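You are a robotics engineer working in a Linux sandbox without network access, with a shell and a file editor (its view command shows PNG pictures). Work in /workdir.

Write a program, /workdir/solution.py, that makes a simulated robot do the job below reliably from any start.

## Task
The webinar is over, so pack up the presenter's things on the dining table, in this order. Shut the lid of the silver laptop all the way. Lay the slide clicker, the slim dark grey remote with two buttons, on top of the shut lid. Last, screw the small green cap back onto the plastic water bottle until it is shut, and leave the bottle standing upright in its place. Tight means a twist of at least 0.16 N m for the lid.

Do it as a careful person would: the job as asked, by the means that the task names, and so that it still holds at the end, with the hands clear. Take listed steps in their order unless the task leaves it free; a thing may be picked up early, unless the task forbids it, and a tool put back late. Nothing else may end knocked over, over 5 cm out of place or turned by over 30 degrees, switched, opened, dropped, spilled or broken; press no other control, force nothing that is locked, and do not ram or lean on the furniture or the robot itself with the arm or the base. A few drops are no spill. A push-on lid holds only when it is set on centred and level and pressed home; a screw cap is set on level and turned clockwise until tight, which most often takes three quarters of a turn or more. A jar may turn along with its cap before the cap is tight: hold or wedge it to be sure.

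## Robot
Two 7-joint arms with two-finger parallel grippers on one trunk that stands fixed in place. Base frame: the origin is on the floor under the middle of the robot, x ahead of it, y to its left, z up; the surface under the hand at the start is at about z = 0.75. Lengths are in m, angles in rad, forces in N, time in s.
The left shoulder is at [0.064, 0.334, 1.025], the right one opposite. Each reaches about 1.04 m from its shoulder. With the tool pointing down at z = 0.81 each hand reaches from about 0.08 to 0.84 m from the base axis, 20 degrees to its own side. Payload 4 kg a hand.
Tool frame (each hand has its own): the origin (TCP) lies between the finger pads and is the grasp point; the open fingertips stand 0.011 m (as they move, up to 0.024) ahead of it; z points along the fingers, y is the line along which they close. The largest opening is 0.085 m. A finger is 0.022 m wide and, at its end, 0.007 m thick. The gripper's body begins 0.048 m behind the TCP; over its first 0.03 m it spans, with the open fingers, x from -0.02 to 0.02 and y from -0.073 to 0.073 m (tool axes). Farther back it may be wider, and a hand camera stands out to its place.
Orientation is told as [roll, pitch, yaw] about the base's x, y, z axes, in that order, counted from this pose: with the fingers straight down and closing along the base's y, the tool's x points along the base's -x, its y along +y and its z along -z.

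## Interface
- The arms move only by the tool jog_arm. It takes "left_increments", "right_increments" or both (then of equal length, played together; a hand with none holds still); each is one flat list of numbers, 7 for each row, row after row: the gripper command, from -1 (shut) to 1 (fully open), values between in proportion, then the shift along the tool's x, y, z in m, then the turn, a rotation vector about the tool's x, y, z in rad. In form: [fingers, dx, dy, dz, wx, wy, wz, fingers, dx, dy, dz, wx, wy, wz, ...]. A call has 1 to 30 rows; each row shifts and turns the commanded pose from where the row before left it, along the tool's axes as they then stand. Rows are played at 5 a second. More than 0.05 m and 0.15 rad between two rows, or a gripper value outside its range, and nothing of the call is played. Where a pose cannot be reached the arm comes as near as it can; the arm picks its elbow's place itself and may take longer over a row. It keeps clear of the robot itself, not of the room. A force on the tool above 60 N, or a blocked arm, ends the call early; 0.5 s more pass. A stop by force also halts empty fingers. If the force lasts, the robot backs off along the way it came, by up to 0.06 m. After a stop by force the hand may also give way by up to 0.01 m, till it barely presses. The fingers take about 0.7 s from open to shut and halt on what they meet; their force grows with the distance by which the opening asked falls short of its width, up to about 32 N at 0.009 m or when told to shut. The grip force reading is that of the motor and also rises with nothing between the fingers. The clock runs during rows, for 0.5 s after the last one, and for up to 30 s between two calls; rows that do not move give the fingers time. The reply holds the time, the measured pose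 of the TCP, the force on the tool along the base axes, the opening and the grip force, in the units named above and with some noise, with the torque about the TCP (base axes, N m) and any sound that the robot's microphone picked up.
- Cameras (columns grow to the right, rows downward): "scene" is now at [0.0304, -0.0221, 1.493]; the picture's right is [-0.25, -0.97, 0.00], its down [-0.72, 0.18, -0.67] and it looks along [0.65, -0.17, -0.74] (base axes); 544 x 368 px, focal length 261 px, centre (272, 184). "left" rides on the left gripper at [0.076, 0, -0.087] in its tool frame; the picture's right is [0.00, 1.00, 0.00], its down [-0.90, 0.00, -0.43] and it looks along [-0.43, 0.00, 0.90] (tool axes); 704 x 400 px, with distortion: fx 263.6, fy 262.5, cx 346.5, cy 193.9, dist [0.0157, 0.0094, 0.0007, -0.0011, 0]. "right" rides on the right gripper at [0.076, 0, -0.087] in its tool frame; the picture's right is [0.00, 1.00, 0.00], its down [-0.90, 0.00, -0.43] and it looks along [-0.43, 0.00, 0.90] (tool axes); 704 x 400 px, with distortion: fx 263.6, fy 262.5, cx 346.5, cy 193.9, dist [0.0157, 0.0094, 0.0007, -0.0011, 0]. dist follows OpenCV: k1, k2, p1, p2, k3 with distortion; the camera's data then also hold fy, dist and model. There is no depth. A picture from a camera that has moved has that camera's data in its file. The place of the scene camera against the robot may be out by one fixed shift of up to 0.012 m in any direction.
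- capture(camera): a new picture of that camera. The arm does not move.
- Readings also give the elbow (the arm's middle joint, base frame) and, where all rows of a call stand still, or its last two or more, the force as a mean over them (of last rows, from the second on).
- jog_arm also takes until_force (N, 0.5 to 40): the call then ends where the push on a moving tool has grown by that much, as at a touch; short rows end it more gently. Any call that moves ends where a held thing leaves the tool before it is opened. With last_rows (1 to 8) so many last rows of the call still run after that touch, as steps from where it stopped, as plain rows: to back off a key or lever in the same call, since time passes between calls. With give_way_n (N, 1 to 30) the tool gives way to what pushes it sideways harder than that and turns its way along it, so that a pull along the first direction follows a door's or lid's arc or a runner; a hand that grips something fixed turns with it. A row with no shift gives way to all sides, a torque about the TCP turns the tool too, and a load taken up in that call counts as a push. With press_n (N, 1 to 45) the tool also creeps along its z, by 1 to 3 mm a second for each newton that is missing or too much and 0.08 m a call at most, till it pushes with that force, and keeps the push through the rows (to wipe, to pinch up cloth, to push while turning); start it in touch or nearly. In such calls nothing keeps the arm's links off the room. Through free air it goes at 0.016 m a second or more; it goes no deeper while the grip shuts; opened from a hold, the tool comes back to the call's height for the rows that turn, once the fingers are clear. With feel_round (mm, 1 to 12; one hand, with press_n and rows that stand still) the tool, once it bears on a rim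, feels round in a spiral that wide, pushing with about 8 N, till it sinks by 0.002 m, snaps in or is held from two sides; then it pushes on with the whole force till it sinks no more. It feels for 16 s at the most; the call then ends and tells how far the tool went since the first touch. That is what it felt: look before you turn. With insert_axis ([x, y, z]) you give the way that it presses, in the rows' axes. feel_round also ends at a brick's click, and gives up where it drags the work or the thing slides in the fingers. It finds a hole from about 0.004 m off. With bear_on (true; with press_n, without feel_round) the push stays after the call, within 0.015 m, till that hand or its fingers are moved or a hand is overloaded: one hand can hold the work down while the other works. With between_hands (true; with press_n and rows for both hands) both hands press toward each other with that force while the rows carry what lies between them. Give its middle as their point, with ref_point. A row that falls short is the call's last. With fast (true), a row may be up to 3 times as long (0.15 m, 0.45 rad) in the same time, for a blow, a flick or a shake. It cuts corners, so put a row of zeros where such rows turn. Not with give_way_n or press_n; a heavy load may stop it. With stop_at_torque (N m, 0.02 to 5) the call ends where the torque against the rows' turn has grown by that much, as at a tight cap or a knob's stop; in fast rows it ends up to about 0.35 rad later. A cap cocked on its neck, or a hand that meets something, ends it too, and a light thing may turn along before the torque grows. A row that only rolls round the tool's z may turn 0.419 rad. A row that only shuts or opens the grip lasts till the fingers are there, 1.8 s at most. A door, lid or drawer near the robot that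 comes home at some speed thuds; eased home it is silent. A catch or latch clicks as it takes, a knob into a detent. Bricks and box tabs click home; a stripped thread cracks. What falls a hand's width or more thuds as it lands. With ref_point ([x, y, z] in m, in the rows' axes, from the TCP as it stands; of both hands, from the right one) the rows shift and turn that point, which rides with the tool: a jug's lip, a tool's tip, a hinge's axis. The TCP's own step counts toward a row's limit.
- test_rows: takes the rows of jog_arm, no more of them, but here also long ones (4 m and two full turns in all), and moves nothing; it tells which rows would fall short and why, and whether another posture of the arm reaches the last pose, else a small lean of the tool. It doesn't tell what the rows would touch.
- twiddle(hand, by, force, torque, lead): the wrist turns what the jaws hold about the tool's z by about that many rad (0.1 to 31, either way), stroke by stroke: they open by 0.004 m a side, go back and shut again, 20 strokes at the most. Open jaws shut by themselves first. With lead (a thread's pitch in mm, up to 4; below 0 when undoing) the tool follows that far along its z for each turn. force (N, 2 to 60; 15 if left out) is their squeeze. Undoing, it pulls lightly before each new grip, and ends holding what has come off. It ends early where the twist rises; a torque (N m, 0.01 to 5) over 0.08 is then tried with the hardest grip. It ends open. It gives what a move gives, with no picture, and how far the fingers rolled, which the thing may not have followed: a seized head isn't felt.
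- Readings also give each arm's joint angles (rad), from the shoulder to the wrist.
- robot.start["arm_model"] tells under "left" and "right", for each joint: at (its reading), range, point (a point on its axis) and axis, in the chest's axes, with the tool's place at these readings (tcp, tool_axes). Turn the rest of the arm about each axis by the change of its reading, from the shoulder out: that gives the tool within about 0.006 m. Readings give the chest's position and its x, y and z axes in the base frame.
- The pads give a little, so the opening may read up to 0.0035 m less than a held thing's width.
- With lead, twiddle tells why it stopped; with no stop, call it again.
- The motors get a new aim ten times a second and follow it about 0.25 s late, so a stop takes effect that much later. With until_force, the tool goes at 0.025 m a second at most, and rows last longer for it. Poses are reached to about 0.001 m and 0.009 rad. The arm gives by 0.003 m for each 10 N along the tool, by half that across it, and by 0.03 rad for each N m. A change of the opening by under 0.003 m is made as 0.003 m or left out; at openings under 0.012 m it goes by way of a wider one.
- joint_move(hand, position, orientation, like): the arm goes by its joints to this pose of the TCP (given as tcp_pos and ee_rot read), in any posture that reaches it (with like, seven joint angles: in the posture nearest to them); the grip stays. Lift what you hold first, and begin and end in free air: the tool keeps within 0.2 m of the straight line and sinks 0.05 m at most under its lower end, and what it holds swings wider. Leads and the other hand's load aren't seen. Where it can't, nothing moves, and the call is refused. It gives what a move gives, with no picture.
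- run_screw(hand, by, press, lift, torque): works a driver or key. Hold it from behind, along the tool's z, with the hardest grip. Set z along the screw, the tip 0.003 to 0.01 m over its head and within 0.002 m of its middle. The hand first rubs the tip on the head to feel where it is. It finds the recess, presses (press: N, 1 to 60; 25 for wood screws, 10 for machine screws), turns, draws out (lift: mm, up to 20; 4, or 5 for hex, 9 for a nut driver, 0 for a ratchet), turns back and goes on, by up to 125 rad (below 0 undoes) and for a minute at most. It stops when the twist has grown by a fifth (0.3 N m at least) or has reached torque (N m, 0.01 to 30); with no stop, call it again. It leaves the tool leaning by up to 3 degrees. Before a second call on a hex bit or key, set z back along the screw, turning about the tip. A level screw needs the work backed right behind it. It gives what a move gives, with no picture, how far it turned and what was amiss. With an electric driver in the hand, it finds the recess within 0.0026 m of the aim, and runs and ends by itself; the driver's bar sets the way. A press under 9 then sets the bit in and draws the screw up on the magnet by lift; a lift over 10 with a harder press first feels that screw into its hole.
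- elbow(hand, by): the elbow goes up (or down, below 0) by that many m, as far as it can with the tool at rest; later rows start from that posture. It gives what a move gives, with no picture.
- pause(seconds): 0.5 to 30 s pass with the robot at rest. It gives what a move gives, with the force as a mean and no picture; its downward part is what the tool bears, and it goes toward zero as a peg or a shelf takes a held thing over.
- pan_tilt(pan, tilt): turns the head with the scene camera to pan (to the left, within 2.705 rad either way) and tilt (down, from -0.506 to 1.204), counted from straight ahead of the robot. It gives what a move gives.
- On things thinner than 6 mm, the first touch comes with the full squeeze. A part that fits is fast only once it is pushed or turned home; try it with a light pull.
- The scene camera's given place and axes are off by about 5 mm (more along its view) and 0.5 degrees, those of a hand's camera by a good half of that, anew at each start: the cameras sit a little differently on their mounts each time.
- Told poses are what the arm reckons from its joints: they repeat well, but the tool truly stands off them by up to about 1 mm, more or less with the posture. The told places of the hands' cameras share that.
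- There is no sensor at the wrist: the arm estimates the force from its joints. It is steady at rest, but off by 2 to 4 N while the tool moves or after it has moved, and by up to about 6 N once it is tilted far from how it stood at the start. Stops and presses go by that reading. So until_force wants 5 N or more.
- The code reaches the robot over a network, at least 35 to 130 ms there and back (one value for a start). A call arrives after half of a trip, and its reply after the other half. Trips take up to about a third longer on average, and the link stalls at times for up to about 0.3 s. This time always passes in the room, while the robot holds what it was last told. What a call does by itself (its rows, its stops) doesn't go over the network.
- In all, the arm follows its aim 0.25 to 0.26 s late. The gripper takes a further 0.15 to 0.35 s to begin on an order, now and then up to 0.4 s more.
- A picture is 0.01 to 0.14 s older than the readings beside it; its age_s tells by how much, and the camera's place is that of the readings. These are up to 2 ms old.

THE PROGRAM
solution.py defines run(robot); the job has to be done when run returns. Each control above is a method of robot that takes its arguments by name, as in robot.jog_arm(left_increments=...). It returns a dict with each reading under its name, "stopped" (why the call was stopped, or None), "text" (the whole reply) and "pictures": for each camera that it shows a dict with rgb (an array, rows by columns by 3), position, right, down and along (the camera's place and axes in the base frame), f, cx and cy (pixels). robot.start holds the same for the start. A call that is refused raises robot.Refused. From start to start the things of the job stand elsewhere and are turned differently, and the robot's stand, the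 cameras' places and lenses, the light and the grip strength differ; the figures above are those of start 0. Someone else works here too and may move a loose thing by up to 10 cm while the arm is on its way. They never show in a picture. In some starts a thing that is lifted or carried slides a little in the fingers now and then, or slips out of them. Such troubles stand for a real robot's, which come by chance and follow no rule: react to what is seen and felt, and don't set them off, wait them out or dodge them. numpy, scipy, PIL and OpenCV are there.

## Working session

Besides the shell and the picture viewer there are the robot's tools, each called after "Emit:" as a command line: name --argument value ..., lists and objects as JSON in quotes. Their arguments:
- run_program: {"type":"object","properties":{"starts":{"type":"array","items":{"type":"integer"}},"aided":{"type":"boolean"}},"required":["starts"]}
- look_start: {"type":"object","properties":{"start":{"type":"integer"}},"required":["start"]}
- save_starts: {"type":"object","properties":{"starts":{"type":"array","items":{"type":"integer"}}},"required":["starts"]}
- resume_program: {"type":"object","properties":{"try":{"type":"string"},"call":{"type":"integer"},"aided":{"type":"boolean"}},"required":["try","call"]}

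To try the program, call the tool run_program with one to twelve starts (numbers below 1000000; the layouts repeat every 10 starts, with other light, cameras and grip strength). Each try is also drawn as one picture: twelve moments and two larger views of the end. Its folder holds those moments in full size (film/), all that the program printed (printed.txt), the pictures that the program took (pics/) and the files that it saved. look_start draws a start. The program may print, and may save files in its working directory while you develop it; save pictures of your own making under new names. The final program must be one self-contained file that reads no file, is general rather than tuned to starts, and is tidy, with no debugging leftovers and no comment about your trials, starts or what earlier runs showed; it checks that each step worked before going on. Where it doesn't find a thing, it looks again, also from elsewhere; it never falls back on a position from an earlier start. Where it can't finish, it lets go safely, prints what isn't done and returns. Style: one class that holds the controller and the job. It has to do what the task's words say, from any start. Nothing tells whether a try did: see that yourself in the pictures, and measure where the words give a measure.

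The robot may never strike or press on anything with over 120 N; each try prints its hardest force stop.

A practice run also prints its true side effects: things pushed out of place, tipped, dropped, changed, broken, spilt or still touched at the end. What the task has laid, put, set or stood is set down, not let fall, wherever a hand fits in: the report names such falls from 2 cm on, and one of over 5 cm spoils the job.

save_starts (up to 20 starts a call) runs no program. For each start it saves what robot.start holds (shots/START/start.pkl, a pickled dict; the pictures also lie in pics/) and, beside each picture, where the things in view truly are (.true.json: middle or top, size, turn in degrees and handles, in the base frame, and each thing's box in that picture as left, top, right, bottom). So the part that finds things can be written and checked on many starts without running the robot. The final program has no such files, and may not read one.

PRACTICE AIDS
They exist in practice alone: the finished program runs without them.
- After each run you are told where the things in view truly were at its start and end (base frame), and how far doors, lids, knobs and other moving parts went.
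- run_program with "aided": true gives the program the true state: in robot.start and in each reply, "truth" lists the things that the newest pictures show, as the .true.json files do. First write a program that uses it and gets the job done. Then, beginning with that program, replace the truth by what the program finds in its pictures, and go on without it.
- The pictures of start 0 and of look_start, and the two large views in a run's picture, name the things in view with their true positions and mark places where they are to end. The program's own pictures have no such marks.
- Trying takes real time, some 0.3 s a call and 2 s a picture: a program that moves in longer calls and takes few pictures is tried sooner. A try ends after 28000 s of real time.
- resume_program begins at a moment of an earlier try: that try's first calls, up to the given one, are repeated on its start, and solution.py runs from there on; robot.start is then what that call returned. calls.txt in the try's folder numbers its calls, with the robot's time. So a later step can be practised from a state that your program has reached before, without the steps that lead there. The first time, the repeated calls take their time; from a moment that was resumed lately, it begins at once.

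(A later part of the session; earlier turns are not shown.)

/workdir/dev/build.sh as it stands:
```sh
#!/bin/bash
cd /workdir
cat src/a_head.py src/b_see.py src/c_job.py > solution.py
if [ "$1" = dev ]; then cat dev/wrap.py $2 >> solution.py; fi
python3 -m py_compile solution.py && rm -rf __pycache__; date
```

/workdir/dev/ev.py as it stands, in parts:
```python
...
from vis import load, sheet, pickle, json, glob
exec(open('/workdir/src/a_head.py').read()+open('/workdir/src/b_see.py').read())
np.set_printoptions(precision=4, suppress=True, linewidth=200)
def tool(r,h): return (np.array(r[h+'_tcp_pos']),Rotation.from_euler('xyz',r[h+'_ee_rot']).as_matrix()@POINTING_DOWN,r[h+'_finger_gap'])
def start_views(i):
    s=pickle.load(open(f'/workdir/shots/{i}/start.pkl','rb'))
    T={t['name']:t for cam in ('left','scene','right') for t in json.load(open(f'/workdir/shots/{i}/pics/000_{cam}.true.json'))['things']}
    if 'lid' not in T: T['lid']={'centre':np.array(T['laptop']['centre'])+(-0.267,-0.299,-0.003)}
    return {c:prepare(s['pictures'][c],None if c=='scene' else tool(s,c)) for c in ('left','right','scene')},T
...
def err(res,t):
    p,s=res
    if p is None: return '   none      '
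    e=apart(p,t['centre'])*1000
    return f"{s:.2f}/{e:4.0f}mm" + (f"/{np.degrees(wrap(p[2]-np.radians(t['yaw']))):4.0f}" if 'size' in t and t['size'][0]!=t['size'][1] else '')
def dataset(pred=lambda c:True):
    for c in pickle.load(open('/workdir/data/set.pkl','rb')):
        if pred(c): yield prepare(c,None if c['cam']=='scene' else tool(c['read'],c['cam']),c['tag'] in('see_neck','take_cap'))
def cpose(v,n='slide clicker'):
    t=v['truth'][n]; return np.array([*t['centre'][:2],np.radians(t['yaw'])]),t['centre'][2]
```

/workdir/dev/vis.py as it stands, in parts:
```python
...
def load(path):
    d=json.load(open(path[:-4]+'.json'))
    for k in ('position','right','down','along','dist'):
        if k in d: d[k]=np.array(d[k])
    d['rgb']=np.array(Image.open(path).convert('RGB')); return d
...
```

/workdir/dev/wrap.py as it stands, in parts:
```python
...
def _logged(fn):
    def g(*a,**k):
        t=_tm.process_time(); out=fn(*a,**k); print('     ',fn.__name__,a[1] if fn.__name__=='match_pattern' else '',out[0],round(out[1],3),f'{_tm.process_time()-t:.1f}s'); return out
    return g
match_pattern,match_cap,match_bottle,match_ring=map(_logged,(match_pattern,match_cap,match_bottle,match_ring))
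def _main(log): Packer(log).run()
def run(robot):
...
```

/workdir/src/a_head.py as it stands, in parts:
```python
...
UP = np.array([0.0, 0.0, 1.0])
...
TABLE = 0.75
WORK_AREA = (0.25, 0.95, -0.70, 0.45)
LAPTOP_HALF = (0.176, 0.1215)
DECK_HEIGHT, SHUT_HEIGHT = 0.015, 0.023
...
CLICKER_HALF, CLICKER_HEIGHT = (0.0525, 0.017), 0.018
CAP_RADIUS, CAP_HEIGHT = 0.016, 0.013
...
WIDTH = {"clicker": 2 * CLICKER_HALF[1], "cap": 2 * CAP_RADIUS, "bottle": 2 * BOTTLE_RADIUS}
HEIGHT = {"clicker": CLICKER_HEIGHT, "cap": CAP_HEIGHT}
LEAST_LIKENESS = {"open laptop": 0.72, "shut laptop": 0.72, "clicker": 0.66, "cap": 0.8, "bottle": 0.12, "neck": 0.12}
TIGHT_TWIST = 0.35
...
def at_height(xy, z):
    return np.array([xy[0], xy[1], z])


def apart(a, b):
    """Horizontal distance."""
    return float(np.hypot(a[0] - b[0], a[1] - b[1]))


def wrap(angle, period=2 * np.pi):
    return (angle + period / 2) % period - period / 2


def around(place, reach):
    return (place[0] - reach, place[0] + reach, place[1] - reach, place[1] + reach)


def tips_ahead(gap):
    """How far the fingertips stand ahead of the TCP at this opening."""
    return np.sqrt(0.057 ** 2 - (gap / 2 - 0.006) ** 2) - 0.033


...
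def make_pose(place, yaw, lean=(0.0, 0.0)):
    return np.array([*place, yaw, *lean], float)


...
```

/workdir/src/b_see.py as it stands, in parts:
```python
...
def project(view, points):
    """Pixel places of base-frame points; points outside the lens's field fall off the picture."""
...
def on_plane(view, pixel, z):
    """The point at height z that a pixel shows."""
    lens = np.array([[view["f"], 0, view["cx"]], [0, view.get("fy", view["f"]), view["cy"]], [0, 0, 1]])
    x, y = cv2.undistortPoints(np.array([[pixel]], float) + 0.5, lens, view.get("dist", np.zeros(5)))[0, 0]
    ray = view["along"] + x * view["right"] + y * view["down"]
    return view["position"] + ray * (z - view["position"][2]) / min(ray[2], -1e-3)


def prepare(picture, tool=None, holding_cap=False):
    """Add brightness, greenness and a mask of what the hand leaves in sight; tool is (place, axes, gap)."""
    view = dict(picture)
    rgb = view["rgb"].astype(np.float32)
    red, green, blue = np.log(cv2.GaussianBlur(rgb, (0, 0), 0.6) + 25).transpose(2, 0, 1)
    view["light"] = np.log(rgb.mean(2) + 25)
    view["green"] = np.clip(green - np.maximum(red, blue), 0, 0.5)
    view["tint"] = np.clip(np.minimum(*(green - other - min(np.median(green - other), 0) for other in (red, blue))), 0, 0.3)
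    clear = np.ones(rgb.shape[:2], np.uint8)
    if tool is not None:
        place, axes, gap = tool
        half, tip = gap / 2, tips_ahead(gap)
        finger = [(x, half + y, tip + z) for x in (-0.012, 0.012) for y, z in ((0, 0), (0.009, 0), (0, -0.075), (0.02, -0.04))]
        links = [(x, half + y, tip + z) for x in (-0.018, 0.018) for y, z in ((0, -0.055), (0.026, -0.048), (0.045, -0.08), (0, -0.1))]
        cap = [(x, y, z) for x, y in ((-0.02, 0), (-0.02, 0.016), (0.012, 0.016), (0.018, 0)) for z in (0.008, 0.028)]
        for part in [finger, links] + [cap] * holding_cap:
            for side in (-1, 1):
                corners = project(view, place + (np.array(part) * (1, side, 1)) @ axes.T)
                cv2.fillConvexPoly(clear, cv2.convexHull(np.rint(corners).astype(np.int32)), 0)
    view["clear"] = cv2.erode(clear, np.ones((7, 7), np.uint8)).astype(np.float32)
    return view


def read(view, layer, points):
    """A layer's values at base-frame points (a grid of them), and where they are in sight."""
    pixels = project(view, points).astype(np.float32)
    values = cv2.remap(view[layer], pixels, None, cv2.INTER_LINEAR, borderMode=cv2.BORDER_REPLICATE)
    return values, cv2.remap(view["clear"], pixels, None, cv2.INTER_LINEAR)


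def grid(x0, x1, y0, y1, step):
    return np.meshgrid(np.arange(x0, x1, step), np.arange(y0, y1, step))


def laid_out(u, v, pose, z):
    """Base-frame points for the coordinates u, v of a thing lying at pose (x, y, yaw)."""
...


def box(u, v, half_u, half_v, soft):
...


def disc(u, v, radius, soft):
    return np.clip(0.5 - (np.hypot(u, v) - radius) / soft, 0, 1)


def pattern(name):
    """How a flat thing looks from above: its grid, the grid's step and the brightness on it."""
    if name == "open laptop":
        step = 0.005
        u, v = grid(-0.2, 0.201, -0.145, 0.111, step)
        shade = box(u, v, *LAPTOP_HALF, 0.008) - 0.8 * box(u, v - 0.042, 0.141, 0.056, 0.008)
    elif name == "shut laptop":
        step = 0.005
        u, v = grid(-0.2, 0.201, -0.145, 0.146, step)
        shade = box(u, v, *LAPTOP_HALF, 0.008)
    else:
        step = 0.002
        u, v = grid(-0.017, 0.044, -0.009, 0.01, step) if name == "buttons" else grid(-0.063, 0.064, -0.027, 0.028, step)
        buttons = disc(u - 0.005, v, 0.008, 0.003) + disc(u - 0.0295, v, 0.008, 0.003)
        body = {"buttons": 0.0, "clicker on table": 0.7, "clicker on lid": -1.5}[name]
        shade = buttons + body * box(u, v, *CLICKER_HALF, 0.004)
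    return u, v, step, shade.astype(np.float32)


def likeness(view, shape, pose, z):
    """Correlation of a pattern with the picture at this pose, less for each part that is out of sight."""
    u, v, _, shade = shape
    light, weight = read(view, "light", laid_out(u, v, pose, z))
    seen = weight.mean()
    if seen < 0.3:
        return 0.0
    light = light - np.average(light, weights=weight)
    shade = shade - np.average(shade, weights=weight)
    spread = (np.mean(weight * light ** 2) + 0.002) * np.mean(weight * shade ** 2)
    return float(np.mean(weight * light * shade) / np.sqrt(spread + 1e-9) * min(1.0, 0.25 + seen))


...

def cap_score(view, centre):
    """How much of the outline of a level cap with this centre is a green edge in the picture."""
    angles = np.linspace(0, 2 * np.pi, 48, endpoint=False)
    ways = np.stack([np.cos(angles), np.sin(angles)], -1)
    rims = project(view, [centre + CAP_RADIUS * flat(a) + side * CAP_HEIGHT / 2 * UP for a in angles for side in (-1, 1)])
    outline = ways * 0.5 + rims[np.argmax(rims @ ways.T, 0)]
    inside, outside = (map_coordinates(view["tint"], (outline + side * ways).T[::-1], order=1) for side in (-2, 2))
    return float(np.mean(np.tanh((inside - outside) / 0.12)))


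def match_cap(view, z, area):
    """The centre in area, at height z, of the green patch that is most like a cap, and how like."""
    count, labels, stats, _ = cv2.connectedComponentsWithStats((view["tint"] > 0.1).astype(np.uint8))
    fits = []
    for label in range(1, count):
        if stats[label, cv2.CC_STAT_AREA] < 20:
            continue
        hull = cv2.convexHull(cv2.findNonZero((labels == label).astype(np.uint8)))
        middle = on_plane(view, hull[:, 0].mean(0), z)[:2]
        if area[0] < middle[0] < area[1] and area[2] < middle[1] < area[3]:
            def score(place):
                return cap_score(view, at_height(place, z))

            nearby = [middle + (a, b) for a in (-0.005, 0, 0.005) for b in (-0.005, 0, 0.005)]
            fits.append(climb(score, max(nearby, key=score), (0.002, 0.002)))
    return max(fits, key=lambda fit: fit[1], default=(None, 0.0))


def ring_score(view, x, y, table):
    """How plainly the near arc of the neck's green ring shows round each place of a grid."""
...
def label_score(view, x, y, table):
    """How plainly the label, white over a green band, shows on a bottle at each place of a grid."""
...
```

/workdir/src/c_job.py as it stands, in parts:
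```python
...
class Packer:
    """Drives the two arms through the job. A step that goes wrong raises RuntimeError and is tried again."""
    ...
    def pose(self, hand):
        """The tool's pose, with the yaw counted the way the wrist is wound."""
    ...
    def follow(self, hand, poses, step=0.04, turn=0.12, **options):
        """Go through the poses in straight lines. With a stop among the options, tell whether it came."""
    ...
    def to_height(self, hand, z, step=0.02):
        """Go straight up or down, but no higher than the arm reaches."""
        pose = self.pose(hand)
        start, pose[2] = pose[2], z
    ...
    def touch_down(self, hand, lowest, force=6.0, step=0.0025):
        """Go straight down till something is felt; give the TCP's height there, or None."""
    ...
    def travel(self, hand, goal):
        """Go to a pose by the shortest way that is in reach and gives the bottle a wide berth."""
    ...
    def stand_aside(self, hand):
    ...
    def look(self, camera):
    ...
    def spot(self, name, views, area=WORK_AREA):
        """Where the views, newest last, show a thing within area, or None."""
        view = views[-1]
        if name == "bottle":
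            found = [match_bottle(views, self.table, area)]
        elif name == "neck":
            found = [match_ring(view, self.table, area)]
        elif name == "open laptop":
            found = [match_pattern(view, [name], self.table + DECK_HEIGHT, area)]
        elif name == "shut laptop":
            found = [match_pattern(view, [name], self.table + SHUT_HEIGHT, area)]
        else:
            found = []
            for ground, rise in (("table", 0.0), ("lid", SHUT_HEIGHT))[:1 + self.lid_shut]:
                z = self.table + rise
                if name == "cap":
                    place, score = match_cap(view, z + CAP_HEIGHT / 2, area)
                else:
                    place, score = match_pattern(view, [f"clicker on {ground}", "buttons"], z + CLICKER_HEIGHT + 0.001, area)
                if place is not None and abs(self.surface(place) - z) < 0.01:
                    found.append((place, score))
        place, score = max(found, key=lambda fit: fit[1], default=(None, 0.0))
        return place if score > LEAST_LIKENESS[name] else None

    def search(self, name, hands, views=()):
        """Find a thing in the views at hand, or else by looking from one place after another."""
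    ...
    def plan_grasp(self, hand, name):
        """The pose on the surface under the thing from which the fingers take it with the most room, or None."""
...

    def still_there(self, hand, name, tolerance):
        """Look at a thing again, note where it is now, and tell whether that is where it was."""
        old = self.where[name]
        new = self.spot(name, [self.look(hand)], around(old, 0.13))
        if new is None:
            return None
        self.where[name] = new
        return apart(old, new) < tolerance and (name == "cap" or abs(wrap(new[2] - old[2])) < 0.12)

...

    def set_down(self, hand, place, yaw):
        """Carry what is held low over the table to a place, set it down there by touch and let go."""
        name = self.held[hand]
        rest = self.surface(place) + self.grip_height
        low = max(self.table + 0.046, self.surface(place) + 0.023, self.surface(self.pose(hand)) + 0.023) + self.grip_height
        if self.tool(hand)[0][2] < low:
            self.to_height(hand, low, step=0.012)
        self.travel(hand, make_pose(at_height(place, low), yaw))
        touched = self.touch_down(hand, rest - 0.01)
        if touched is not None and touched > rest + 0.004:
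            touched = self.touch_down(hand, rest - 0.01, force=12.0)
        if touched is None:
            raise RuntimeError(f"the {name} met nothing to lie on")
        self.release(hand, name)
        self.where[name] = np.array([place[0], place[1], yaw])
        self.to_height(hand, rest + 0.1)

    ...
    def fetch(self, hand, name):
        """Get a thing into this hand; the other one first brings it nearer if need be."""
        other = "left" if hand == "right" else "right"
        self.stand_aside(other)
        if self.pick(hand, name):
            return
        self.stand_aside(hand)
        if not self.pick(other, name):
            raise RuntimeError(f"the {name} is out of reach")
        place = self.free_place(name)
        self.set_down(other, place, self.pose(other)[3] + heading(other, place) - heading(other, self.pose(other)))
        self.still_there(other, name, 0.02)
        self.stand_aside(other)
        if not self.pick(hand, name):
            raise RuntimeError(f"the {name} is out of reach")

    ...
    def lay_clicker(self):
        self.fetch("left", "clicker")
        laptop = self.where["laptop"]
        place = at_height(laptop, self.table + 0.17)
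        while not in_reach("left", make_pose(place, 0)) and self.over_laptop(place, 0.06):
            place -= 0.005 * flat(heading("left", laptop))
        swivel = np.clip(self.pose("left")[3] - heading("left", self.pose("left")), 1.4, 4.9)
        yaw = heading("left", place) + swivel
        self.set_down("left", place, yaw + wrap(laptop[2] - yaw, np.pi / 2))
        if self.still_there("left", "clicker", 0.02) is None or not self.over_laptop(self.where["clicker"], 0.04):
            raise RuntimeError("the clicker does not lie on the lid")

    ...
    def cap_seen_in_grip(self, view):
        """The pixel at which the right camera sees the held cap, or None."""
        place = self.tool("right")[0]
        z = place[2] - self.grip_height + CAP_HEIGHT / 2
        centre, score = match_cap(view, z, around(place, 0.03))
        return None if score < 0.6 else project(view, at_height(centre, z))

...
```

View /workdir/v/a.png

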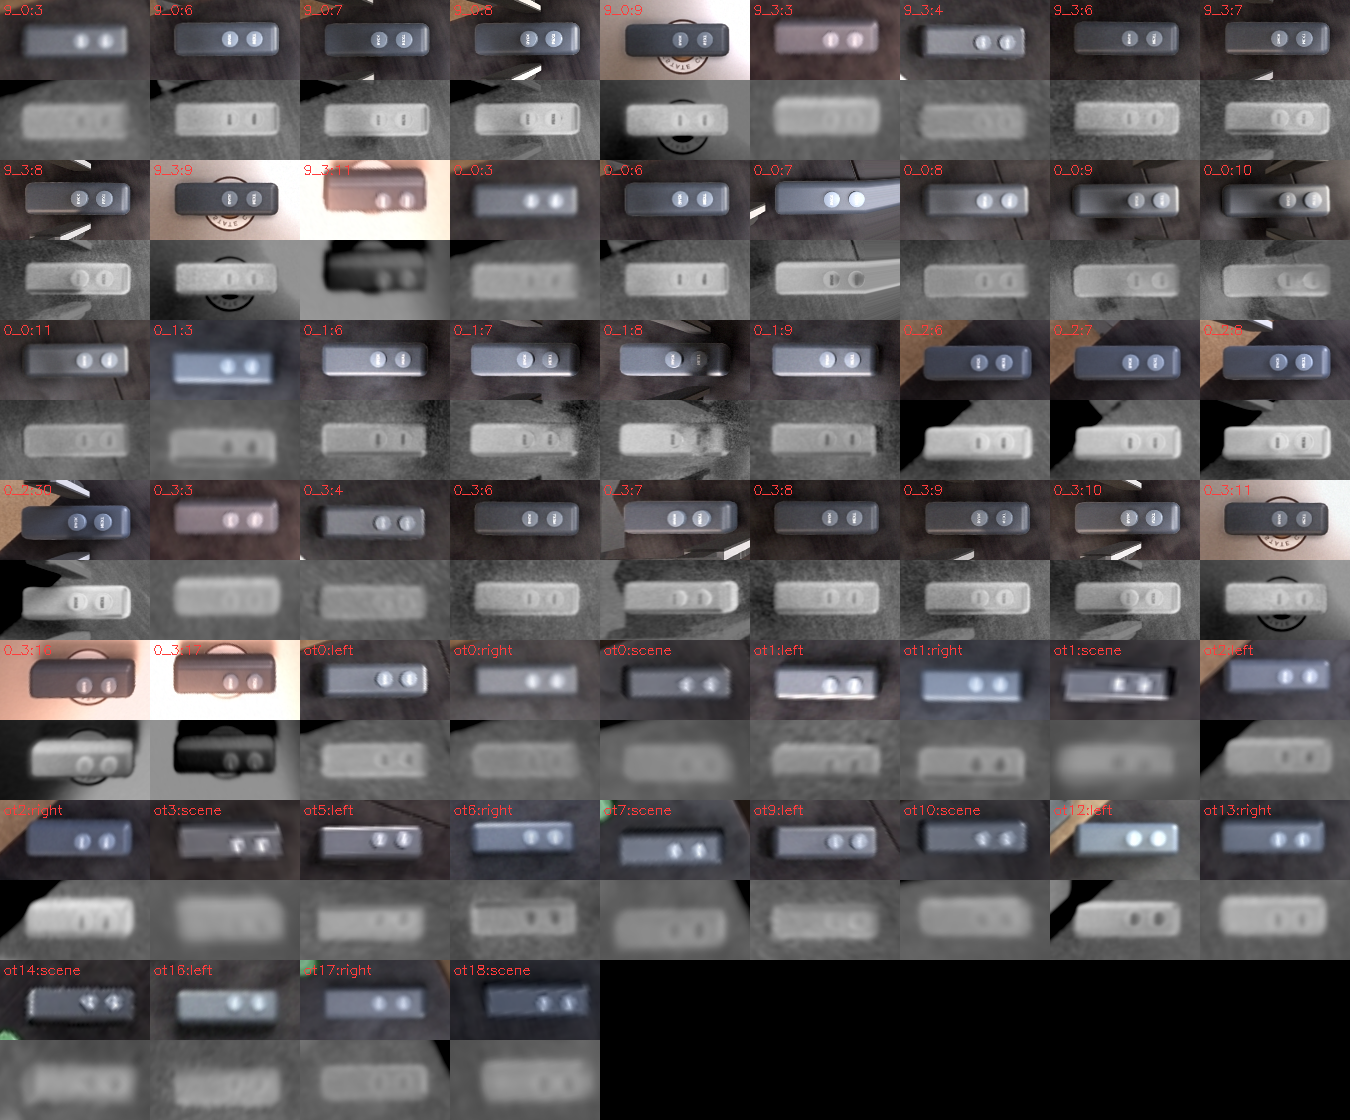

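```bash
cd /workdir && cp src/b_see.py dev/b_see_v1.py && python3 - <<'E'
s=open('src/b_see.py').read()
s=s.replace('''    view["light"] = np.log(rgb.mean(2) + 25)
''','''    view["light"] = np.log(rgb.mean(2) + 25)
    view["dark"] = -view["light"]
    view["blue"] = 6 * cv2.GaussianBlur(blue - red, (0, 0), 0.8)
''')
a=s.index('def pattern(name)'); b=s.index('def cap_score')
new='''def outline_of(half_u, half_v, step):
    """Points along the sides of a rectangle, and the way out at each."""
    along_u, along_v = (np.linspace(step - half, half - step, int(2 * half / step)) for half in (half_u, half_v))
    points = [(u, side * half_v, 0, side) for u in along_u for side in (-1, 1)]
    return np.array(points + [(side * half_u, v, side, 0) for v in along_v for side in (-1, 1)])


def contrast(view, layer, edge, pose, z, offsets):
    """The share of an edge on a thing at pose where the layer is higher inside than outside."""
    offsets = np.array(offsets)[:, None]
    u, v, out_u, out_v = edge.T
    (inside, outside), seen = ((values[:len(offsets)], values[len(offsets):]) for values in ())


def climb(score, start, steps):
    """The nearest peak of score and its height."""
    start = np.asarray(start, float)
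    simplex = np.vstack([start, start + np.diag(steps)])
    best = minimize(lambda p: -score(p), start, method="Nelder-Mead",
                    options={"initial_simplex": simplex, "xatol": 5e-5, "fatol": 1e-4})
    return best.x, -best.fun
'''
new='''def likeness(view, layer, shape, pose, z):
    """Correlation of a shape (u, v and the shade there) with a layer at this pose, less for what is out of sight."""
    u, v, shade = shape
    values, weight = read(view, layer, laid_out(u, v, pose, z))
    seen = weight.mean()
    if seen < 0.3:
        return 0.0
    values = values - np.average(values, weights=weight)
    shade = shade - np.average(shade, weights=weight)
    spread = (np.mean(weight * values ** 2) + 0.002) * np.mean(weight * shade ** 2)
    return float(np.mean(weight * values * shade) / np.sqrt(spread + 1e-9) * min(1.0, 0.25 + seen))


def contrast(view, layer, edge, pose, z, widths):
    """The share of an edge (rows of u, v and the way out) that has higher values inside it than outside."""
    u, v, out_u, out_v = edge.T
    offsets = np.r_[widths, np.negative(widths)][:, None]
    values, seen = read(view, layer, laid_out(u - offsets * out_u, v - offsets * out_v, pose, z))
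    (inside, outside), seen = np.split(values, 2), seen.min(0)
    return float(np.sum(seen * np.tanh((inside - outside) / 0.15).mean(0)) / max(seen.sum(), 0.75 * len(seen)))


def climb(score, start, steps):
    """The nearest peak of score and its height."""
    start = np.asarray(start, float)
    simplex = np.vstack([start, start + np.diag(steps)])
    best = minimize(lambda p: -score(p), start, method="Nelder-Mead",
                    options={"initial_simplex": simplex, "xatol": 5e-5, "fatol": 1e-4})
    return best.x, -best.fun


def candidates(view, layer, shape, z, area):
    """Poses (x, y, yaw) in area at which a shape correlates well with a layer, seen from above at height z."""
    u, v, shade = shape
    step, margin = u[0, 1] - u[0, 0], np.hypot(u, v).max()
    middle = ((area[0] + area[1]) / 2, (area[2] + area[3]) / 2)
    half = np.hypot(area[1] - area[0], area[3] - area[2]) / 2 + margin
    xs, ys = grid(-half, half, -half, half, step)
    values, weight = read(view, layer, laid_out(xs, ys, (*middle, 0.0), z))
    if weight.sum() < shade.size / 3:
        return []
    nearby = cv2.blur(values * weight, shade.shape) + 1e-3 * np.average(values, weights=weight)
    values = weight * values + (1 - weight) * nearby / (cv2.blur(weight, shade.shape) + 1e-3)
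    values = (values - values.mean()).astype(np.float32)
    shade = (shade - shade.mean()).astype(np.float32)
    poses = []
    for yaw in np.arange(0, 2 * np.pi, np.radians(7.5)):
        turn = cv2.getRotationMatrix2D((half / step, half / step), np.degrees(yaw), 1)
        turned = cv2.warpAffine(values, turn, values.shape)
        fit = cv2.matchTemplate(turned, shade, cv2.TM_CCORR)
        rows, columns = fit.shape
        mean, square = (cv2.blur(a, shade.shape[::-1], anchor=(0, 0))[:rows, :columns] for a in (turned, turned ** 2))
        fit /= np.sqrt(np.maximum(square - mean ** 2, 0) + 0.002)
        a, b = xs[:rows, :columns] - u[0, 0], ys[:rows, :columns] - v[0, 0]
        x = middle[0] + a * np.cos(yaw) - b * np.sin(yaw)
        y = middle[1] + a * np.sin(yaw) + b * np.cos(yaw)
        fit[(x < area[0]) | (x > area[1]) | (y < area[2]) | (y > area[3])] = -np.inf
        for _ in range(3):
            k = np.unravel_index(np.argmax(fit), fit.shape)
            if fit[k] > 0:
                poses.append((x[k], y[k], yaw))
                fit[np.hypot(x - x[k], y - y[k]) < margin] = -np.inf
    return poses


def best_fit(score, poses):
    fits = [climb(score, pose, (0.003, 0.003, 0.05)) for pose in sorted(poses, key=score, reverse=True)[:5]]
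    return max(fits, key=lambda fit: fit[1], default=(None, 0.0))


def match_laptop(view, z, area, shut):
    """The pose in area at which the bright lid, or the deck with its dark keys, fits best, and how well."""
    u, v = grid(-0.2, 0.201, -0.145, 0.146 if shut else 0.111, 0.005)
    shape = u, v, box(u, v, *LAPTOP_HALF, 0.008) - (0.0 if shut else 0.8) * box(u, v - 0.042, 0.141, 0.056, 0.008)
    return best_fit(lambda pose: likeness(view, "light", shape, pose, z), candidates(view, "light", shape, z, area))


def match_clicker(view, z, area, layer):
    """The pose in area at which the clicker's body stands out best in a layer and shows its buttons, and how well."""
    length, width = CLICKER_HALF
    u, v = grid(-0.066, 0.067, -0.03, 0.031, 0.003)
    shape = u, v, box(u, v, length, width, 0.004)
    sides = np.array([(u, side * width, 0, side) for u in np.linspace(-0.045, 0.045, 12) for side in (-1, 1)])
    ends = np.array([(side * length, v, side, 0) for v in np.linspace(-0.01, 0.01, 5) for side in (-1, 1)])
    buttons = np.array([(u + 0.008 * np.cos(a), 0.008 * np.sin(a), np.cos(a), np.sin(a))
                        for u in (0.005, 0.0295) for a in np.arange(12) * np.pi / 6])

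    def score(pose):
        body = [contrast(view, layer, edge, pose, z - 0.005, (0.002, 0.004, 0.006)) for edge in (sides, ends)]
        return 0.4 * body[0] + 0.25 * body[1] + 0.35 * contrast(view, "light", buttons, pose, z + 0.001, (0.002, 0.003))

    return best_fit(score, candidates(view, layer, shape, z - 0.005, area))


'''
s=s[:a]+new+s[b:]
a=s.index('def disc('); b=s.index('def likeness')
s=s[:a]+s[b:]
open('src/b_see.py','w').write(s)
E
cat > dev/t8.py <<'E'
import sys; sys.path.insert(0,'/workdir/dev')
from ev import *
u,v=grid(-0.06,0.06,-0.025,0.025,0.004)
rows=[]
for w in dataset(lambda c: len(sys.argv)<2 or any(a in c['id'] for a in sys.argv[1:])):
    p,z=cpose(w); top=z+0.009
    vis=read(w,'light',laid_out(u,v,p,top))[1].mean()
    layer='dark' if z>0.77 else 'blue'
    area=WORK_AREA if w['tag'] in('start','survey','search') else around(p,0.13)
    t=time.time(); r=match_clicker(w,top,area,layer); dt=time.time()-t
    w2=dict(w); w2['clear']=w['clear'].copy()
    cv2.fillConvexPoly(w2['clear'],cv2.convexHull(np.rint(project(w,laid_out(u*1.1,v*1.1,p,top)).reshape(-1,2)).astype(np.int32)),0)
    f=match_clicker(w2,0.768,WORK_AREA,'blue')
    print(w['id'],w['tag'],f'vis {vis:.2f}',err(r,w['truth']['slide clicker']),f'false {f[1]:.2f}',f[0] if f[1]>0.5 else '',f'{dt:.1f}s',flush=True)
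E
python3 dev/t8.py > v/t8.txt; awk '$4>0.3' v/t8.txt | sort -k5 | head -40; echo; sort -t'f' -k2 v/t8.txt | grep -o '^\S*\|false.*' | paste - - | sort -k3 -r | head -12
```

```text
Still running in the background as job /tmp/bash_jobs.1000/9da6072f0ec0 (pid 2315).
```

```bash
cat /tmp/bash_jobs.1000/9da6072f0ec0/stdout /tmp/bash_jobs.1000/9da6072f0ec0/stderr; cd /workdir; awk '$4>0.8' v/t8.txt | grep -v scene | sed 's/.*vis [0-9.]* //' | cut -c1-18 | awk -F'[/m]+' '{print $2+0, $3+0}' | sort -n | tail -5
```

```text
009_start3:11 search vis 1.00 0.53/  15mm/  -9 false 0.65 [ 0.9012 -0.6521  2.7257] 2.6s
009_start0:14 see_neck vis 0.61 0.55/  43mm/-128 false 0.57 [0.7232 0.2183 0.6359] 1.1s
010_start3:17 see_neck vis 1.00 0.60/  11mm/  19 false 0.54 [0.6828 0.1205 5.8617] 1.1s
010_start1:4 survey vis 0.57 0.65/ 354mm/ 167 false 0.65 [ 0.8009 -0.0878  5.8507] 2.7s
shot6:left start vis 1.00 0.69/ 461mm/  57 false 0.69 [0.8086 0.1014 1.2513] 2.5s
010_start3:7 still_there vis 0.97 0.72/   7mm/-176 false 0.54 [ 0.6951 -0.0858  0.8733] 1.0s
010_start2:3 survey vis 0.44 0.78/   3mm/  -4 false 0.65 [ 0.9176 -0.6569  2.7981] 2.7s
010_start3:16 see_neck vis 1.00 0.80/   5mm/  -0 false 0.59 [0.4793 0.2435 6.2534] 1.0s
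010_start2:4 survey vis 0.46 0.81/ 601mm/  33 false 0.81 [ 0.9317 -0.2116  6.0254] 2.8s
010_start3:5 shut_laptop vis 0.63 0.85/   3mm/  -1 false 0.53 [0.6665 0.318  2.9847] 1.0s
009_start3:5 shut_laptop vis 0.67 0.86/   2mm/   1 false 0.47  1.1s
shot5:right start vis 1.00 0.90/   1mm/   1 false 0.58 [ 0.2798 -0.1296  4.4665] 2.7s
010_start0:7 still_there vis 0.84 0.90/   3mm/  -1 false 0.44  1.3s
010_start1:6 still_there vis 1.00 0.91/   4mm/   2 false 0.59 [ 0.7058 -0.3379  5.3863] 1.1s
shot1:right start vis 1.00 0.91/   5mm/   1 false 0.64 [0.4918 0.3936 4.6273] 2.9s
shot17:scene start vis 1.00 0.91/   8mm/   1 false 0.80 [ 0.9424 -0.6621  2.5372] 2.5s
shot11:scene start vis 1.00 0.91/   9mm/  -1 false 0.74 [0.9239 0.3871 0.4295] 2.8s
shot1:scene start vis 1.00 0.91/  11mm/   0 false 0.69 [ 0.7018 -0.6576  3.1668] 3.0s
shot9:scene start vis 1.00 0.91/  11mm/   1 false 0.70 [ 0.6669 -0.6494  0.2226] 2.8s
shot1:left start vis 1.00 0.92/   3mm/   1 false 0.64 [0.8569 0.0488 1.3884] 3.0s
010_start1:3 survey vis 1.00 0.92/   4mm/   2 false 0.64 [ 0.9564 -0.6701  5.2797] 2.6s
010_start0:10 still_there vis 0.98 0.92/   7mm/   2 false 0.43  1.0s
shot13:scene start vis 1.00 0.92/  12mm/   2 false 0.64 [ 0.5994 -0.6585  0.0171] 2.7s
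shot17:left start vis 1.00 0.93/   2mm/  -1 false 0.62 [0.3603 0.2829 4.1495] 2.4s
010_start2:30 still_there vis 0.97 0.93/   3mm/  -3 false 0.34  1.1s
010_start1:9 still_there vis 1.00 0.93/   4mm/   0 false 0.59 [ 0.7009 -0.3291  5.394 ] 1.1s
shot15:right start vis 1.00 0.93/   4mm/  -1 false 0.61 [ 0.2914 -0.0897  1.7309] 2.6s
shot15:scene start vis 1.00 0.93/   4mm/  -2 false 0.71 [ 0.9027 -0.2171  5.9881] 2.7s
shot19:scene start vis 1.00 0.93/   5mm/   2 false 0.70 [ 0.6595 -0.6476 -0.0425] 2.5s
010_start1:7 still_there vis 1.00 0.93/   5mm/   3 false 0.41  1.1s
010_start1:8 still_there vis 0.98 0.93/   7mm/  -0 false 0.44  1.1s
shot4:scene start vis 1.00 0.93/   7mm/  -1 false 0.71 [0.6181 0.2091 3.472 ] 2.6s
shot18:scene start vis 1.00 0.93/  13mm/  -1 false 0.67 [0.953  0.2261 0.6776] 2.5s
shot6:right start vis 1.00 0.94/   1mm/  -4 false 0.58 [ 0.2817 -0.0957  1.7695] 2.6s
shot0:scene start vis 1.00 0.94/   7mm/   0 false 0.62 [ 0.9271 -0.2992  4.6734] 2.9s
shot6:scene start vis 1.00 0.94/   7mm/  -3 false 0.67 [0.9144 0.3978 0.0296] 2.8s
shot3:scene start vis 1.00 0.94/   8mm/   2 false 0.70 [0.9623 0.2118 0.4848] 2.8s
shot7:scene start vis 1.00 0.94/  12mm/  -1 false 0.65 [0.9231 0.3398 0.5958] 2.6s
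shot8:left start vis 1.00 0.95/   2mm/   1 false 0.66 [0.8052 0.0531 1.2258] 2.7s
shot0:right start vis 1.00 0.95/   2mm/  -1 false 0.69 [0.4188 0.4472 4.6619] 2.7s

shot14:scene	false 0.84 [ 0.9319 -0.6463  5.588 ] 2.6s
010_start3:4	false 0.83 [ 0.9268 -0.194   6.0208] 2.6s
010_start2:4	false 0.81 [ 0.9317 -0.2116  6.0254] 2.8s
009_start3:4	false 0.81 [ 0.926  -0.1945  6.0147] 2.8s
shot5:scene	false 0.81 [ 0.9187 -0.6471  5.4865] 2.6s
shot17:scene	false 0.80 [ 0.9424 -0.6621  2.5372] 2.5s
009_start0:4	false 0.79 [ 0.8864 -0.2996  5.5915] 2.8s
010_start0:4	false 0.79 [ 0.8855 -0.2999  5.5689] 2.5s
shot11:scene	false 0.74 [0.9239 0.3871 0.4295] 2.8s
shot8:scene	false 0.74 [0.7879 0.081  2.7453] 2.8s
shot18:left	false 0.72 [0.6534 0.038  5.7811] 2.6s
shot4:scene	false 0.71 [0.6181 0.2091 3.472 ] 2.6s
8 0
11 19
12 2
15 -9
461 57
```

```bash
cd /workdir && cat > dev/t9.py <<'E'
import sys; sys.path.insert(0,'/workdir/dev')
from ev import *
def layers(v):
    rgb=cv2.GaussianBlur(v['rgb'].astype(np.float32),(0,0),0.6)
    out={'green':v['green'],'tint':v['tint']}
    for off in (12,25):
        l=np.log(rgb+2); gains=np.exp(np.minimum(np.median((l[...,1:2]-l).reshape(-1,3),0),0))
        r,g,b=np.log(rgb*gains+off).transpose(2,0,1)
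        out[f'wb{off}']=np.clip(g-np.maximum(r,b),0,0.3).astype(np.float32)
        out[f'mean{off}']=np.clip(g-(2*r+b)/3,0,0.3).astype(np.float32)
    return out
for run in sys.argv[1:]:
  S=pickle.load(open(f'/workdir/runs/{run}/shots.pkl','rb')); n=0
  for i,c in enumerate(S):
    if c['tag']!='see_neck': continue
    n+=1
    if n>4: break
    v=prepare(c,tool(c['read'],'right'),True); b=v['truth']['water bottle']['centre']; p,ax,g=tool(v['read'],'right'); z=p[2]-0.0198
    o=[]
    for k,L in layers(v).items():
        w=dict(v); w['green']=L; w['tint']=np.clip(L,0,0.3)
        r=match_ring(w,0.75,around(b,0.02)); e=(r[0]-b[:2])*1000
        cc=climb(lambda q:cap_score(w,at_height(q,z)),p[:2],(0.002,0.002))
        o.append(f"{k} {r[1]:.2f} {e[0]:4.1f},{e[1]:4.1f} cap {cc[1]:.2f} {project(v,at_height(cc[0],z))[1]:.1f}")
    print(run[2:],i,' | '.join(o))
E
python3 dev/t9.py 009_start0 010_start3
```

```text
9_start0 14 green 0.35  0.2,-0.5 cap 0.89 239.9 | tint 0.32 -0.0,-0.5 cap 0.91 239.9 | wb12 0.32 -0.0,-0.3 cap 0.93 239.8 | mean12 0.30 -0.0,-0.3 cap 0.92 239.8 | wb25 0.32 -0.0,-0.3 cap 0.90 239.9 | mean25 0.30 -0.0,-0.5 cap 0.89 239.8
9_start0 15 green 0.27  1.2,-1.5 cap 0.82 241.2 | tint 0.28  1.5,-1.5 cap 0.87 240.9 | wb12 0.30  1.5,-1.5 cap 0.90 240.9 | mean12 0.26  1.2,-1.5 cap 0.89 240.7 | wb25 0.28  1.5,-1.5 cap 0.85 241.0 | mean25 0.25  1.2,-1.3 cap 0.85 240.9
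9_start0 20 green 0.35 -0.0,-0.8 cap 0.86 241.2 | tint 0.33 -0.3,-0.5 cap 0.90 241.3 | wb12 0.33 -0.3,-0.3 cap 0.92 241.0 | mean12 0.32 -0.3,-0.5 cap 0.92 241.0 | wb25 0.33 -0.3,-0.5 cap 0.89 241.2 | mean25 0.31 -0.3,-0.5 cap 0.89 241.3
9_start0 21 green 0.26  1.2,-1.3 cap 0.80 243.0 | tint 0.27  1.2,-1.5 cap 0.86 242.8 | wb12 0.29  1.2,-1.5 cap 0.89 242.6 | mean12 0.27  1.2,-1.3 cap 0.88 242.5 | wb25 0.27  1.2,-1.5 cap 0.84 242.9 | mean25 0.25  1.2,-1.3 cap 0.83 242.7
0_start3 16 green 0.25  2.2,-0.7 cap 0.50 236.2 | tint 0.36  2.2,-0.7 cap 0.84 234.6 | wb12 0.32  2.2,-0.7 cap 0.85 234.4 | mean12 0.31  2.2,-0.7 cap 0.86 234.4 | wb25 0.32  2.2,-0.7 cap 0.80 234.6 | mean25 0.31  2.2,-0.7 cap 0.82 234.6
0_start3 17 green 0.10 -2.0, 1.3 cap 0.36 236.9 | tint 0.24 -1.8, 1.3 cap 0.71 236.0 | wb12 0.23 -1.8, 1.3 cap 0.73 236.0 | mean12 0.22 -1.8, 1.3 cap 0.74 235.9 | wb25 0.22 -1.8, 1.0 cap 0.69 236.1 | mean25 0.21 -1.8, 1.0 cap 0.70 236.0
0_start3 18 green 0.23  2.5,-0.5 cap 0.52 236.0 | tint 0.35  2.5,-0.5 cap 0.84 234.5 | wb12 0.32  2.5,-0.5 cap 0.85 234.4 | mean12 0.30  2.5,-0.5 cap 0.86 234.4 | wb25 0.32  2.5,-0.5 cap 0.81 234.5 | mean25 0.31  2.5,-0.5 cap 0.83 234.4
0_start3 19 green 0.12 -1.8, 1.0 cap 0.37 238.3 | tint 0.26 -1.5, 1.3 cap 0.70 236.0 | wb12 0.25 -1.8, 1.0 cap 0.73 235.9 | mean12 0.23 -1.8, 1.3 cap 0.73 235.8 | wb25 0.24 -1.8, 1.0 cap 0.68 236.0 | mean25 0.23 -1.8, 1.0 cap 0.69 236.1
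```

```bash
cd /workdir && python3 - <<'E'
s=open('src/b_see.py').read()
a=s.index('def prepare('); b=s.index('    clear = np.ones')
s=s[:a]+'''def prepare(picture, tool=None, holding_cap=False):
    """Add layers of brightness and colour and a mask of what the hand leaves in sight; tool is (place, axes, gap)."""
    view = dict(picture)
    rgb = view["rgb"].astype(np.float32)
    smooth = cv2.GaussianBlur(rgb, (0, 0), 0.6)
    balance = np.minimum(np.median((smooth[..., 1:2] + 2) / (smooth + 2), (0, 1)), 1)
    red, green, blue = np.log(smooth * balance + 12).transpose(2, 0, 1)
    view["light"] = np.log(rgb.mean(2) + 25)
    view["dark"] = -view["light"]
    view["green"] = np.clip(green - np.maximum(red, blue), 0, 0.3)
    view["blue"] = 6 * cv2.GaussianBlur(np.log((smooth[..., 2] + 25) / (smooth[..., 0] + 25)), (0, 0), 0.8)
'''+s[b:]
s=s.replace('view["tint"]','view["green"]')
s=s.replace('''    fits = []
    for label in range(1, count):
        if stats[label, cv2.CC_STAT_AREA] < 20:
            continue
        hull = cv2.convexHull(cv2.findNonZero((labels == label).astype(np.uint8)))
        middle = on_plane(view, hull[:, 0].mean(0), z)[:2]
        if area[0] < middle[0] < area[1] and area[2] < middle[1] < area[3]:
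            def score(place):
                return cap_score(view, at_height(place, z))

            nearby = [middle + (a, b) for a in (-0.005, 0, 0.005) for b in (-0.005, 0, 0.005)]
            fits.append(climb(score, max(nearby, key=score), (0.002, 0.002)))
    return max(fits, key=lambda fit: fit[1], default=(None, 0.0))
''','''    middles = [np.array([area[0] + area[1], area[2] + area[3]]) / 2]
    for label in np.flatnonzero(stats[1:, cv2.CC_STAT_AREA] >= 20) + 1:
        hull = cv2.convexHull(cv2.findNonZero((labels == label).astype(np.uint8)))
        middle = on_plane(view, hull[:, 0].mean(0), z)[:2]
        if area[0] < middle[0] < area[1] and area[2] < middle[1] < area[3]:
            middles.append(middle)
    places = [middle + (a, b) for middle in middles for a in (-0.004, 0, 0.004) for b in (-0.004, 0, 0.004)]
    return best_fit(lambda place: cap_score(view, at_height(place, z)), places)
''')
s=s.replace('count, labels, stats, _ = cv2.connected','_, labels, stats, _ = cv2.connected')
a=s.index('def climb('); b=s.index('def candidates')
s=s[:a]+'''def best_fit(score, starts):
    """The highest peak of score near the best of these places or poses, and its height."""
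    peaks = []
    for start in sorted(starts, key=score, reverse=True)[:5]:
        simplex = np.vstack([start, start + np.diag((0.003, 0.003, 0.05)[:len(start)])])
        peak = minimize(lambda p: -score(p), start, method="Nelder-Mead",
                        options={"initial_simplex": simplex, "xatol": 1e-4, "fatol": 1e-3})
        peaks.append((peak.x, -peak.fun))
    return max(peaks, key=lambda peak: peak[1], default=(None, 0.0))


'''+s[b:]
a=s.index('def best_fit(score, poses)'); b=s.index('def match_laptop')
s=s[:a]+s[b:]
open('src/b_see.py','w').write(s)

s=open('src/a_head.py').read()
s=s.replace('"clicker": 0.66','"clicker": 0.8').replace("WORK_AREA = (0.25, 0.95, -0.70, 0.45)","WORK_AREA = (0.25, 0.86, -0.62, 0.40)")
open('src/a_head.py','w').write(s)

s=open('src/c_job.py').read()
a=s.index('        elif name == "open laptop":'); b=s.index('        place, score = max(found')
s=s[:a]+'''        elif name == "open laptop":
            found = [match_laptop(view, self.table + DECK_HEIGHT, area, shut=False)]
        elif name == "shut laptop":
            found = [match_laptop(view, self.table + SHUT_HEIGHT, area, shut=True)]
        else:
            found = []
            for rise, layer in ((0.0, "blue"), (SHUT_HEIGHT, "dark"))[:1 + self.lid_shut]:
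                z = self.table + rise
                if name == "cap":
                    place, score = match_cap(view, z + CAP_HEIGHT / 2, area)
                else:
                    place, score = match_clicker(view, z + CLICKER_HEIGHT, area, layer)
                if place is not None and abs(self.surface(place) - z) < 0.01:
                    found.append((place, score))
'''+s[b:]
a=s.index('    def still_there('); b=s.index('    def set_down(')
s=s[:a]+'''    def look_again(self, hand, name):
        """Note where a thing is now and tell how far that is from where it was; None if it is not seen."""
        old = self.where[name]
        new = self.spot(name, [self.look(hand)], around(old, 0.13))
        if new is None:
            return None
        self.where[name] = new
        return apart(old, new) + (CLICKER_HALF[0] * abs(wrap(new[2] - old[2], np.pi)) if name == "clicker" else 0.0)

    def pick(self, hand, name):
        """Take a thing from above, looking at it anew on the way down. Tell whether it was in reach."""
        other = "left" if hand == "right" else "right"
        wide = WIDTH[name] + 0.022
        high, low = 0.1, HEIGHT[name] + 0.012
        height = high
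        for _ in range(8):
            grasp = self.plan_grasp(hand, name)
            if grasp is None:
                return False
            self.asked_gap[hand] = wide
            self.travel(hand, grasp + make_pose(height * UP, 0))
            moved = self.look_again(hand, name)
            if moved is not None and moved < 0.025 and (height == high or moved > 0.008):
                height = low
                continue
            if moved is not None and moved <= 0.008:
                surface = self.surface(self.where[name])
                self.follow(hand, [self.pose(hand) + make_pose(self.sideways_to(hand, name), 0)])
                touched = self.touch_down(hand, surface + tips_ahead(wide) - 0.008)
                if touched is not None and touched - tips_ahead(wide) < surface + 0.006:
                    surface = touched - tips_ahead(wide)
                    self.to_height(hand, surface + tips_ahead(WIDTH[name]) + 0.003)
                    self.grasp(hand, name)
                    self.grip_height = self.tool(hand)[0][2] - surface
                    return True
            self.to_height(hand, grasp[2] + high)
            if moved is None and height == high:
                self.where[name] = self.search(name, (hand, other))
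                self.stand_aside(other)
            height = high
        raise RuntimeError(f"the fingers found no way round the {name}")

    def sideways_to(self, hand, name):
        """The shift along the fingers' closing line that centres them on a thing."""
        place, axes, _ = self.tool(hand)
        return axes[:, 1] * (axes[:, 1] @ (at_height(self.where[name], place[2]) - place))

'''+s[b:]
s=s.replace('self.still_there(other, name, 0.02)','self.look_again(other, name)').replace('self.still_there("left", "clicker", 0.02)','self.look_again("left", "clicker")')
s=s.replace("return None if score < 0.6 else project","return None if score < 0.5 else project")
s=s.replace("match_cap(view, z, around(place, 0.03))","match_cap(view, z, around(place, 0.012))")
open('src/c_job.py','w').write(s)
s=open('dev/wrap.py').read()
s=s.replace("a[1] if fn.__name__=='match_pattern' else '',","").replace("match_pattern,match_cap,match_bottle,match_ring=map(_logged,(match_pattern,","match_laptop,match_clicker,match_cap,match_bottle,match_ring=map(_logged,(match_laptop,match_clicker,")
s=s.replace("def _main(log)","_att=Packer.attempt\nPacker.attempt=lambda s,step,tries:_att(s,step,min(tries,3))\ndef _main(log)")
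open('dev/wrap.py','w').write(s)
E
cat > dev/t1.py <<'E'
import sys; sys.path.insert(0,'/workdir/dev')
from ev import *
for i in range(20):
    V,T=start_views(i); vs=list(V.values())
    b=match_bottle(vs,0.75,WORK_AREA); x,y=grid(*WORK_AREA,0.003)
    ring=sum(np.maximum(ring_score(v,x,y,.75),0) for v in vs); label=sum(np.maximum(label_score(v,x,y,.75),0) for v in vs)
    sc=np.sqrt(ring*cv2.dilate(label,np.ones((3,3),np.uint8))); c=T['water bottle']['centre']; sc[np.hypot(x-c[0],y-c[1])<0.04]=0
    print(i,'bottle',err(b,{'centre':c}),f'false {sc.max():.2f}','cap',*[err(match_cap(v,0.7565,WORK_AREA),{'centre':T['lid']['centre']}) for v in vs],flush=True)
E
timeout 550 python3 dev/t1.py; dev/build.sh dev
```

```text
0 bottle 0.39/   4mm false 0.06 cap 0.95/   2mm 0.97/   2mm 0.96/   5mm
1 bottle 0.49/   2mm false 0.17 cap 0.95/   2mm 0.98/   6mm 0.98/   9mm
2 bottle 0.56/   6mm false 0.07 cap 0.92/   7mm 0.98/   3mm 0.97/   3mm
3 bottle 0.20/   4mm false 0.10 cap 0.94/   3mm 0.97/   2mm 0.98/   4mm
4 bottle 0.25/   3mm false 0.06 cap 0.88/   2mm 0.97/   5mm 0.97/   7mm
5 bottle 0.24/   4mm false 0.05 cap 0.96/   3mm 0.99/   1mm 0.97/  10mm
6 bottle 0.45/   4mm false 0.06 cap 0.91/   4mm 0.98/   3mm 0.97/   7mm
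7 bottle 0.19/  15mm false 0.05 cap 0.95/   8mm 0.97/   3mm 0.95/  11mm
8 bottle 0.35/   4mm false 0.06 cap 0.86/   3mm 0.94/   2mm 0.95/  10mm
9 bottle 0.34/   1mm false 0.08 cap 0.95/   2mm 0.98/   4mm 0.97/  12mm
10 bottle 0.20/   4mm false 0.08 cap 0.98/   1mm 0.98/   1mm 0.96/   2mm
11 bottle 0.38/   6mm false 0.09 cap 0.94/   4mm 0.98/   3mm 0.98/   6mm
12 bottle 0.26/   2mm false 0.07 cap 0.88/   2mm 0.98/   6mm 0.98/  16mm
13 bottle 0.20/   6mm false 0.06 cap 0.95/   2mm 0.98/   4mm 0.96/  11mm
14 bottle 0.27/   2mm false 0.06 cap 0.97/   8mm 0.98/   4mm 0.98/   6mm
15 bottle 0.31/   7mm false 0.07 cap 0.94/   7mm 0.98/   2mm 0.95/   2mm
16 bottle 0.44/   1mm false 0.06 cap 0.96/   4mm 0.98/   1mm 0.97/   7mm
17 bottle 0.47/   4mm false 0.05 cap 0.95/   2mm 0.97/   3mm 0.97/   6mm
18 bottle 0.20/   4mm false 0.05 cap 0.95/   5mm 0.98/   1mm 0.92/  13mm
19 bottle 0.40/   5mm false 0.08 cap 0.94/   1mm 0.98/   5mm 0.98/   2mm
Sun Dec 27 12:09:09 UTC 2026
```

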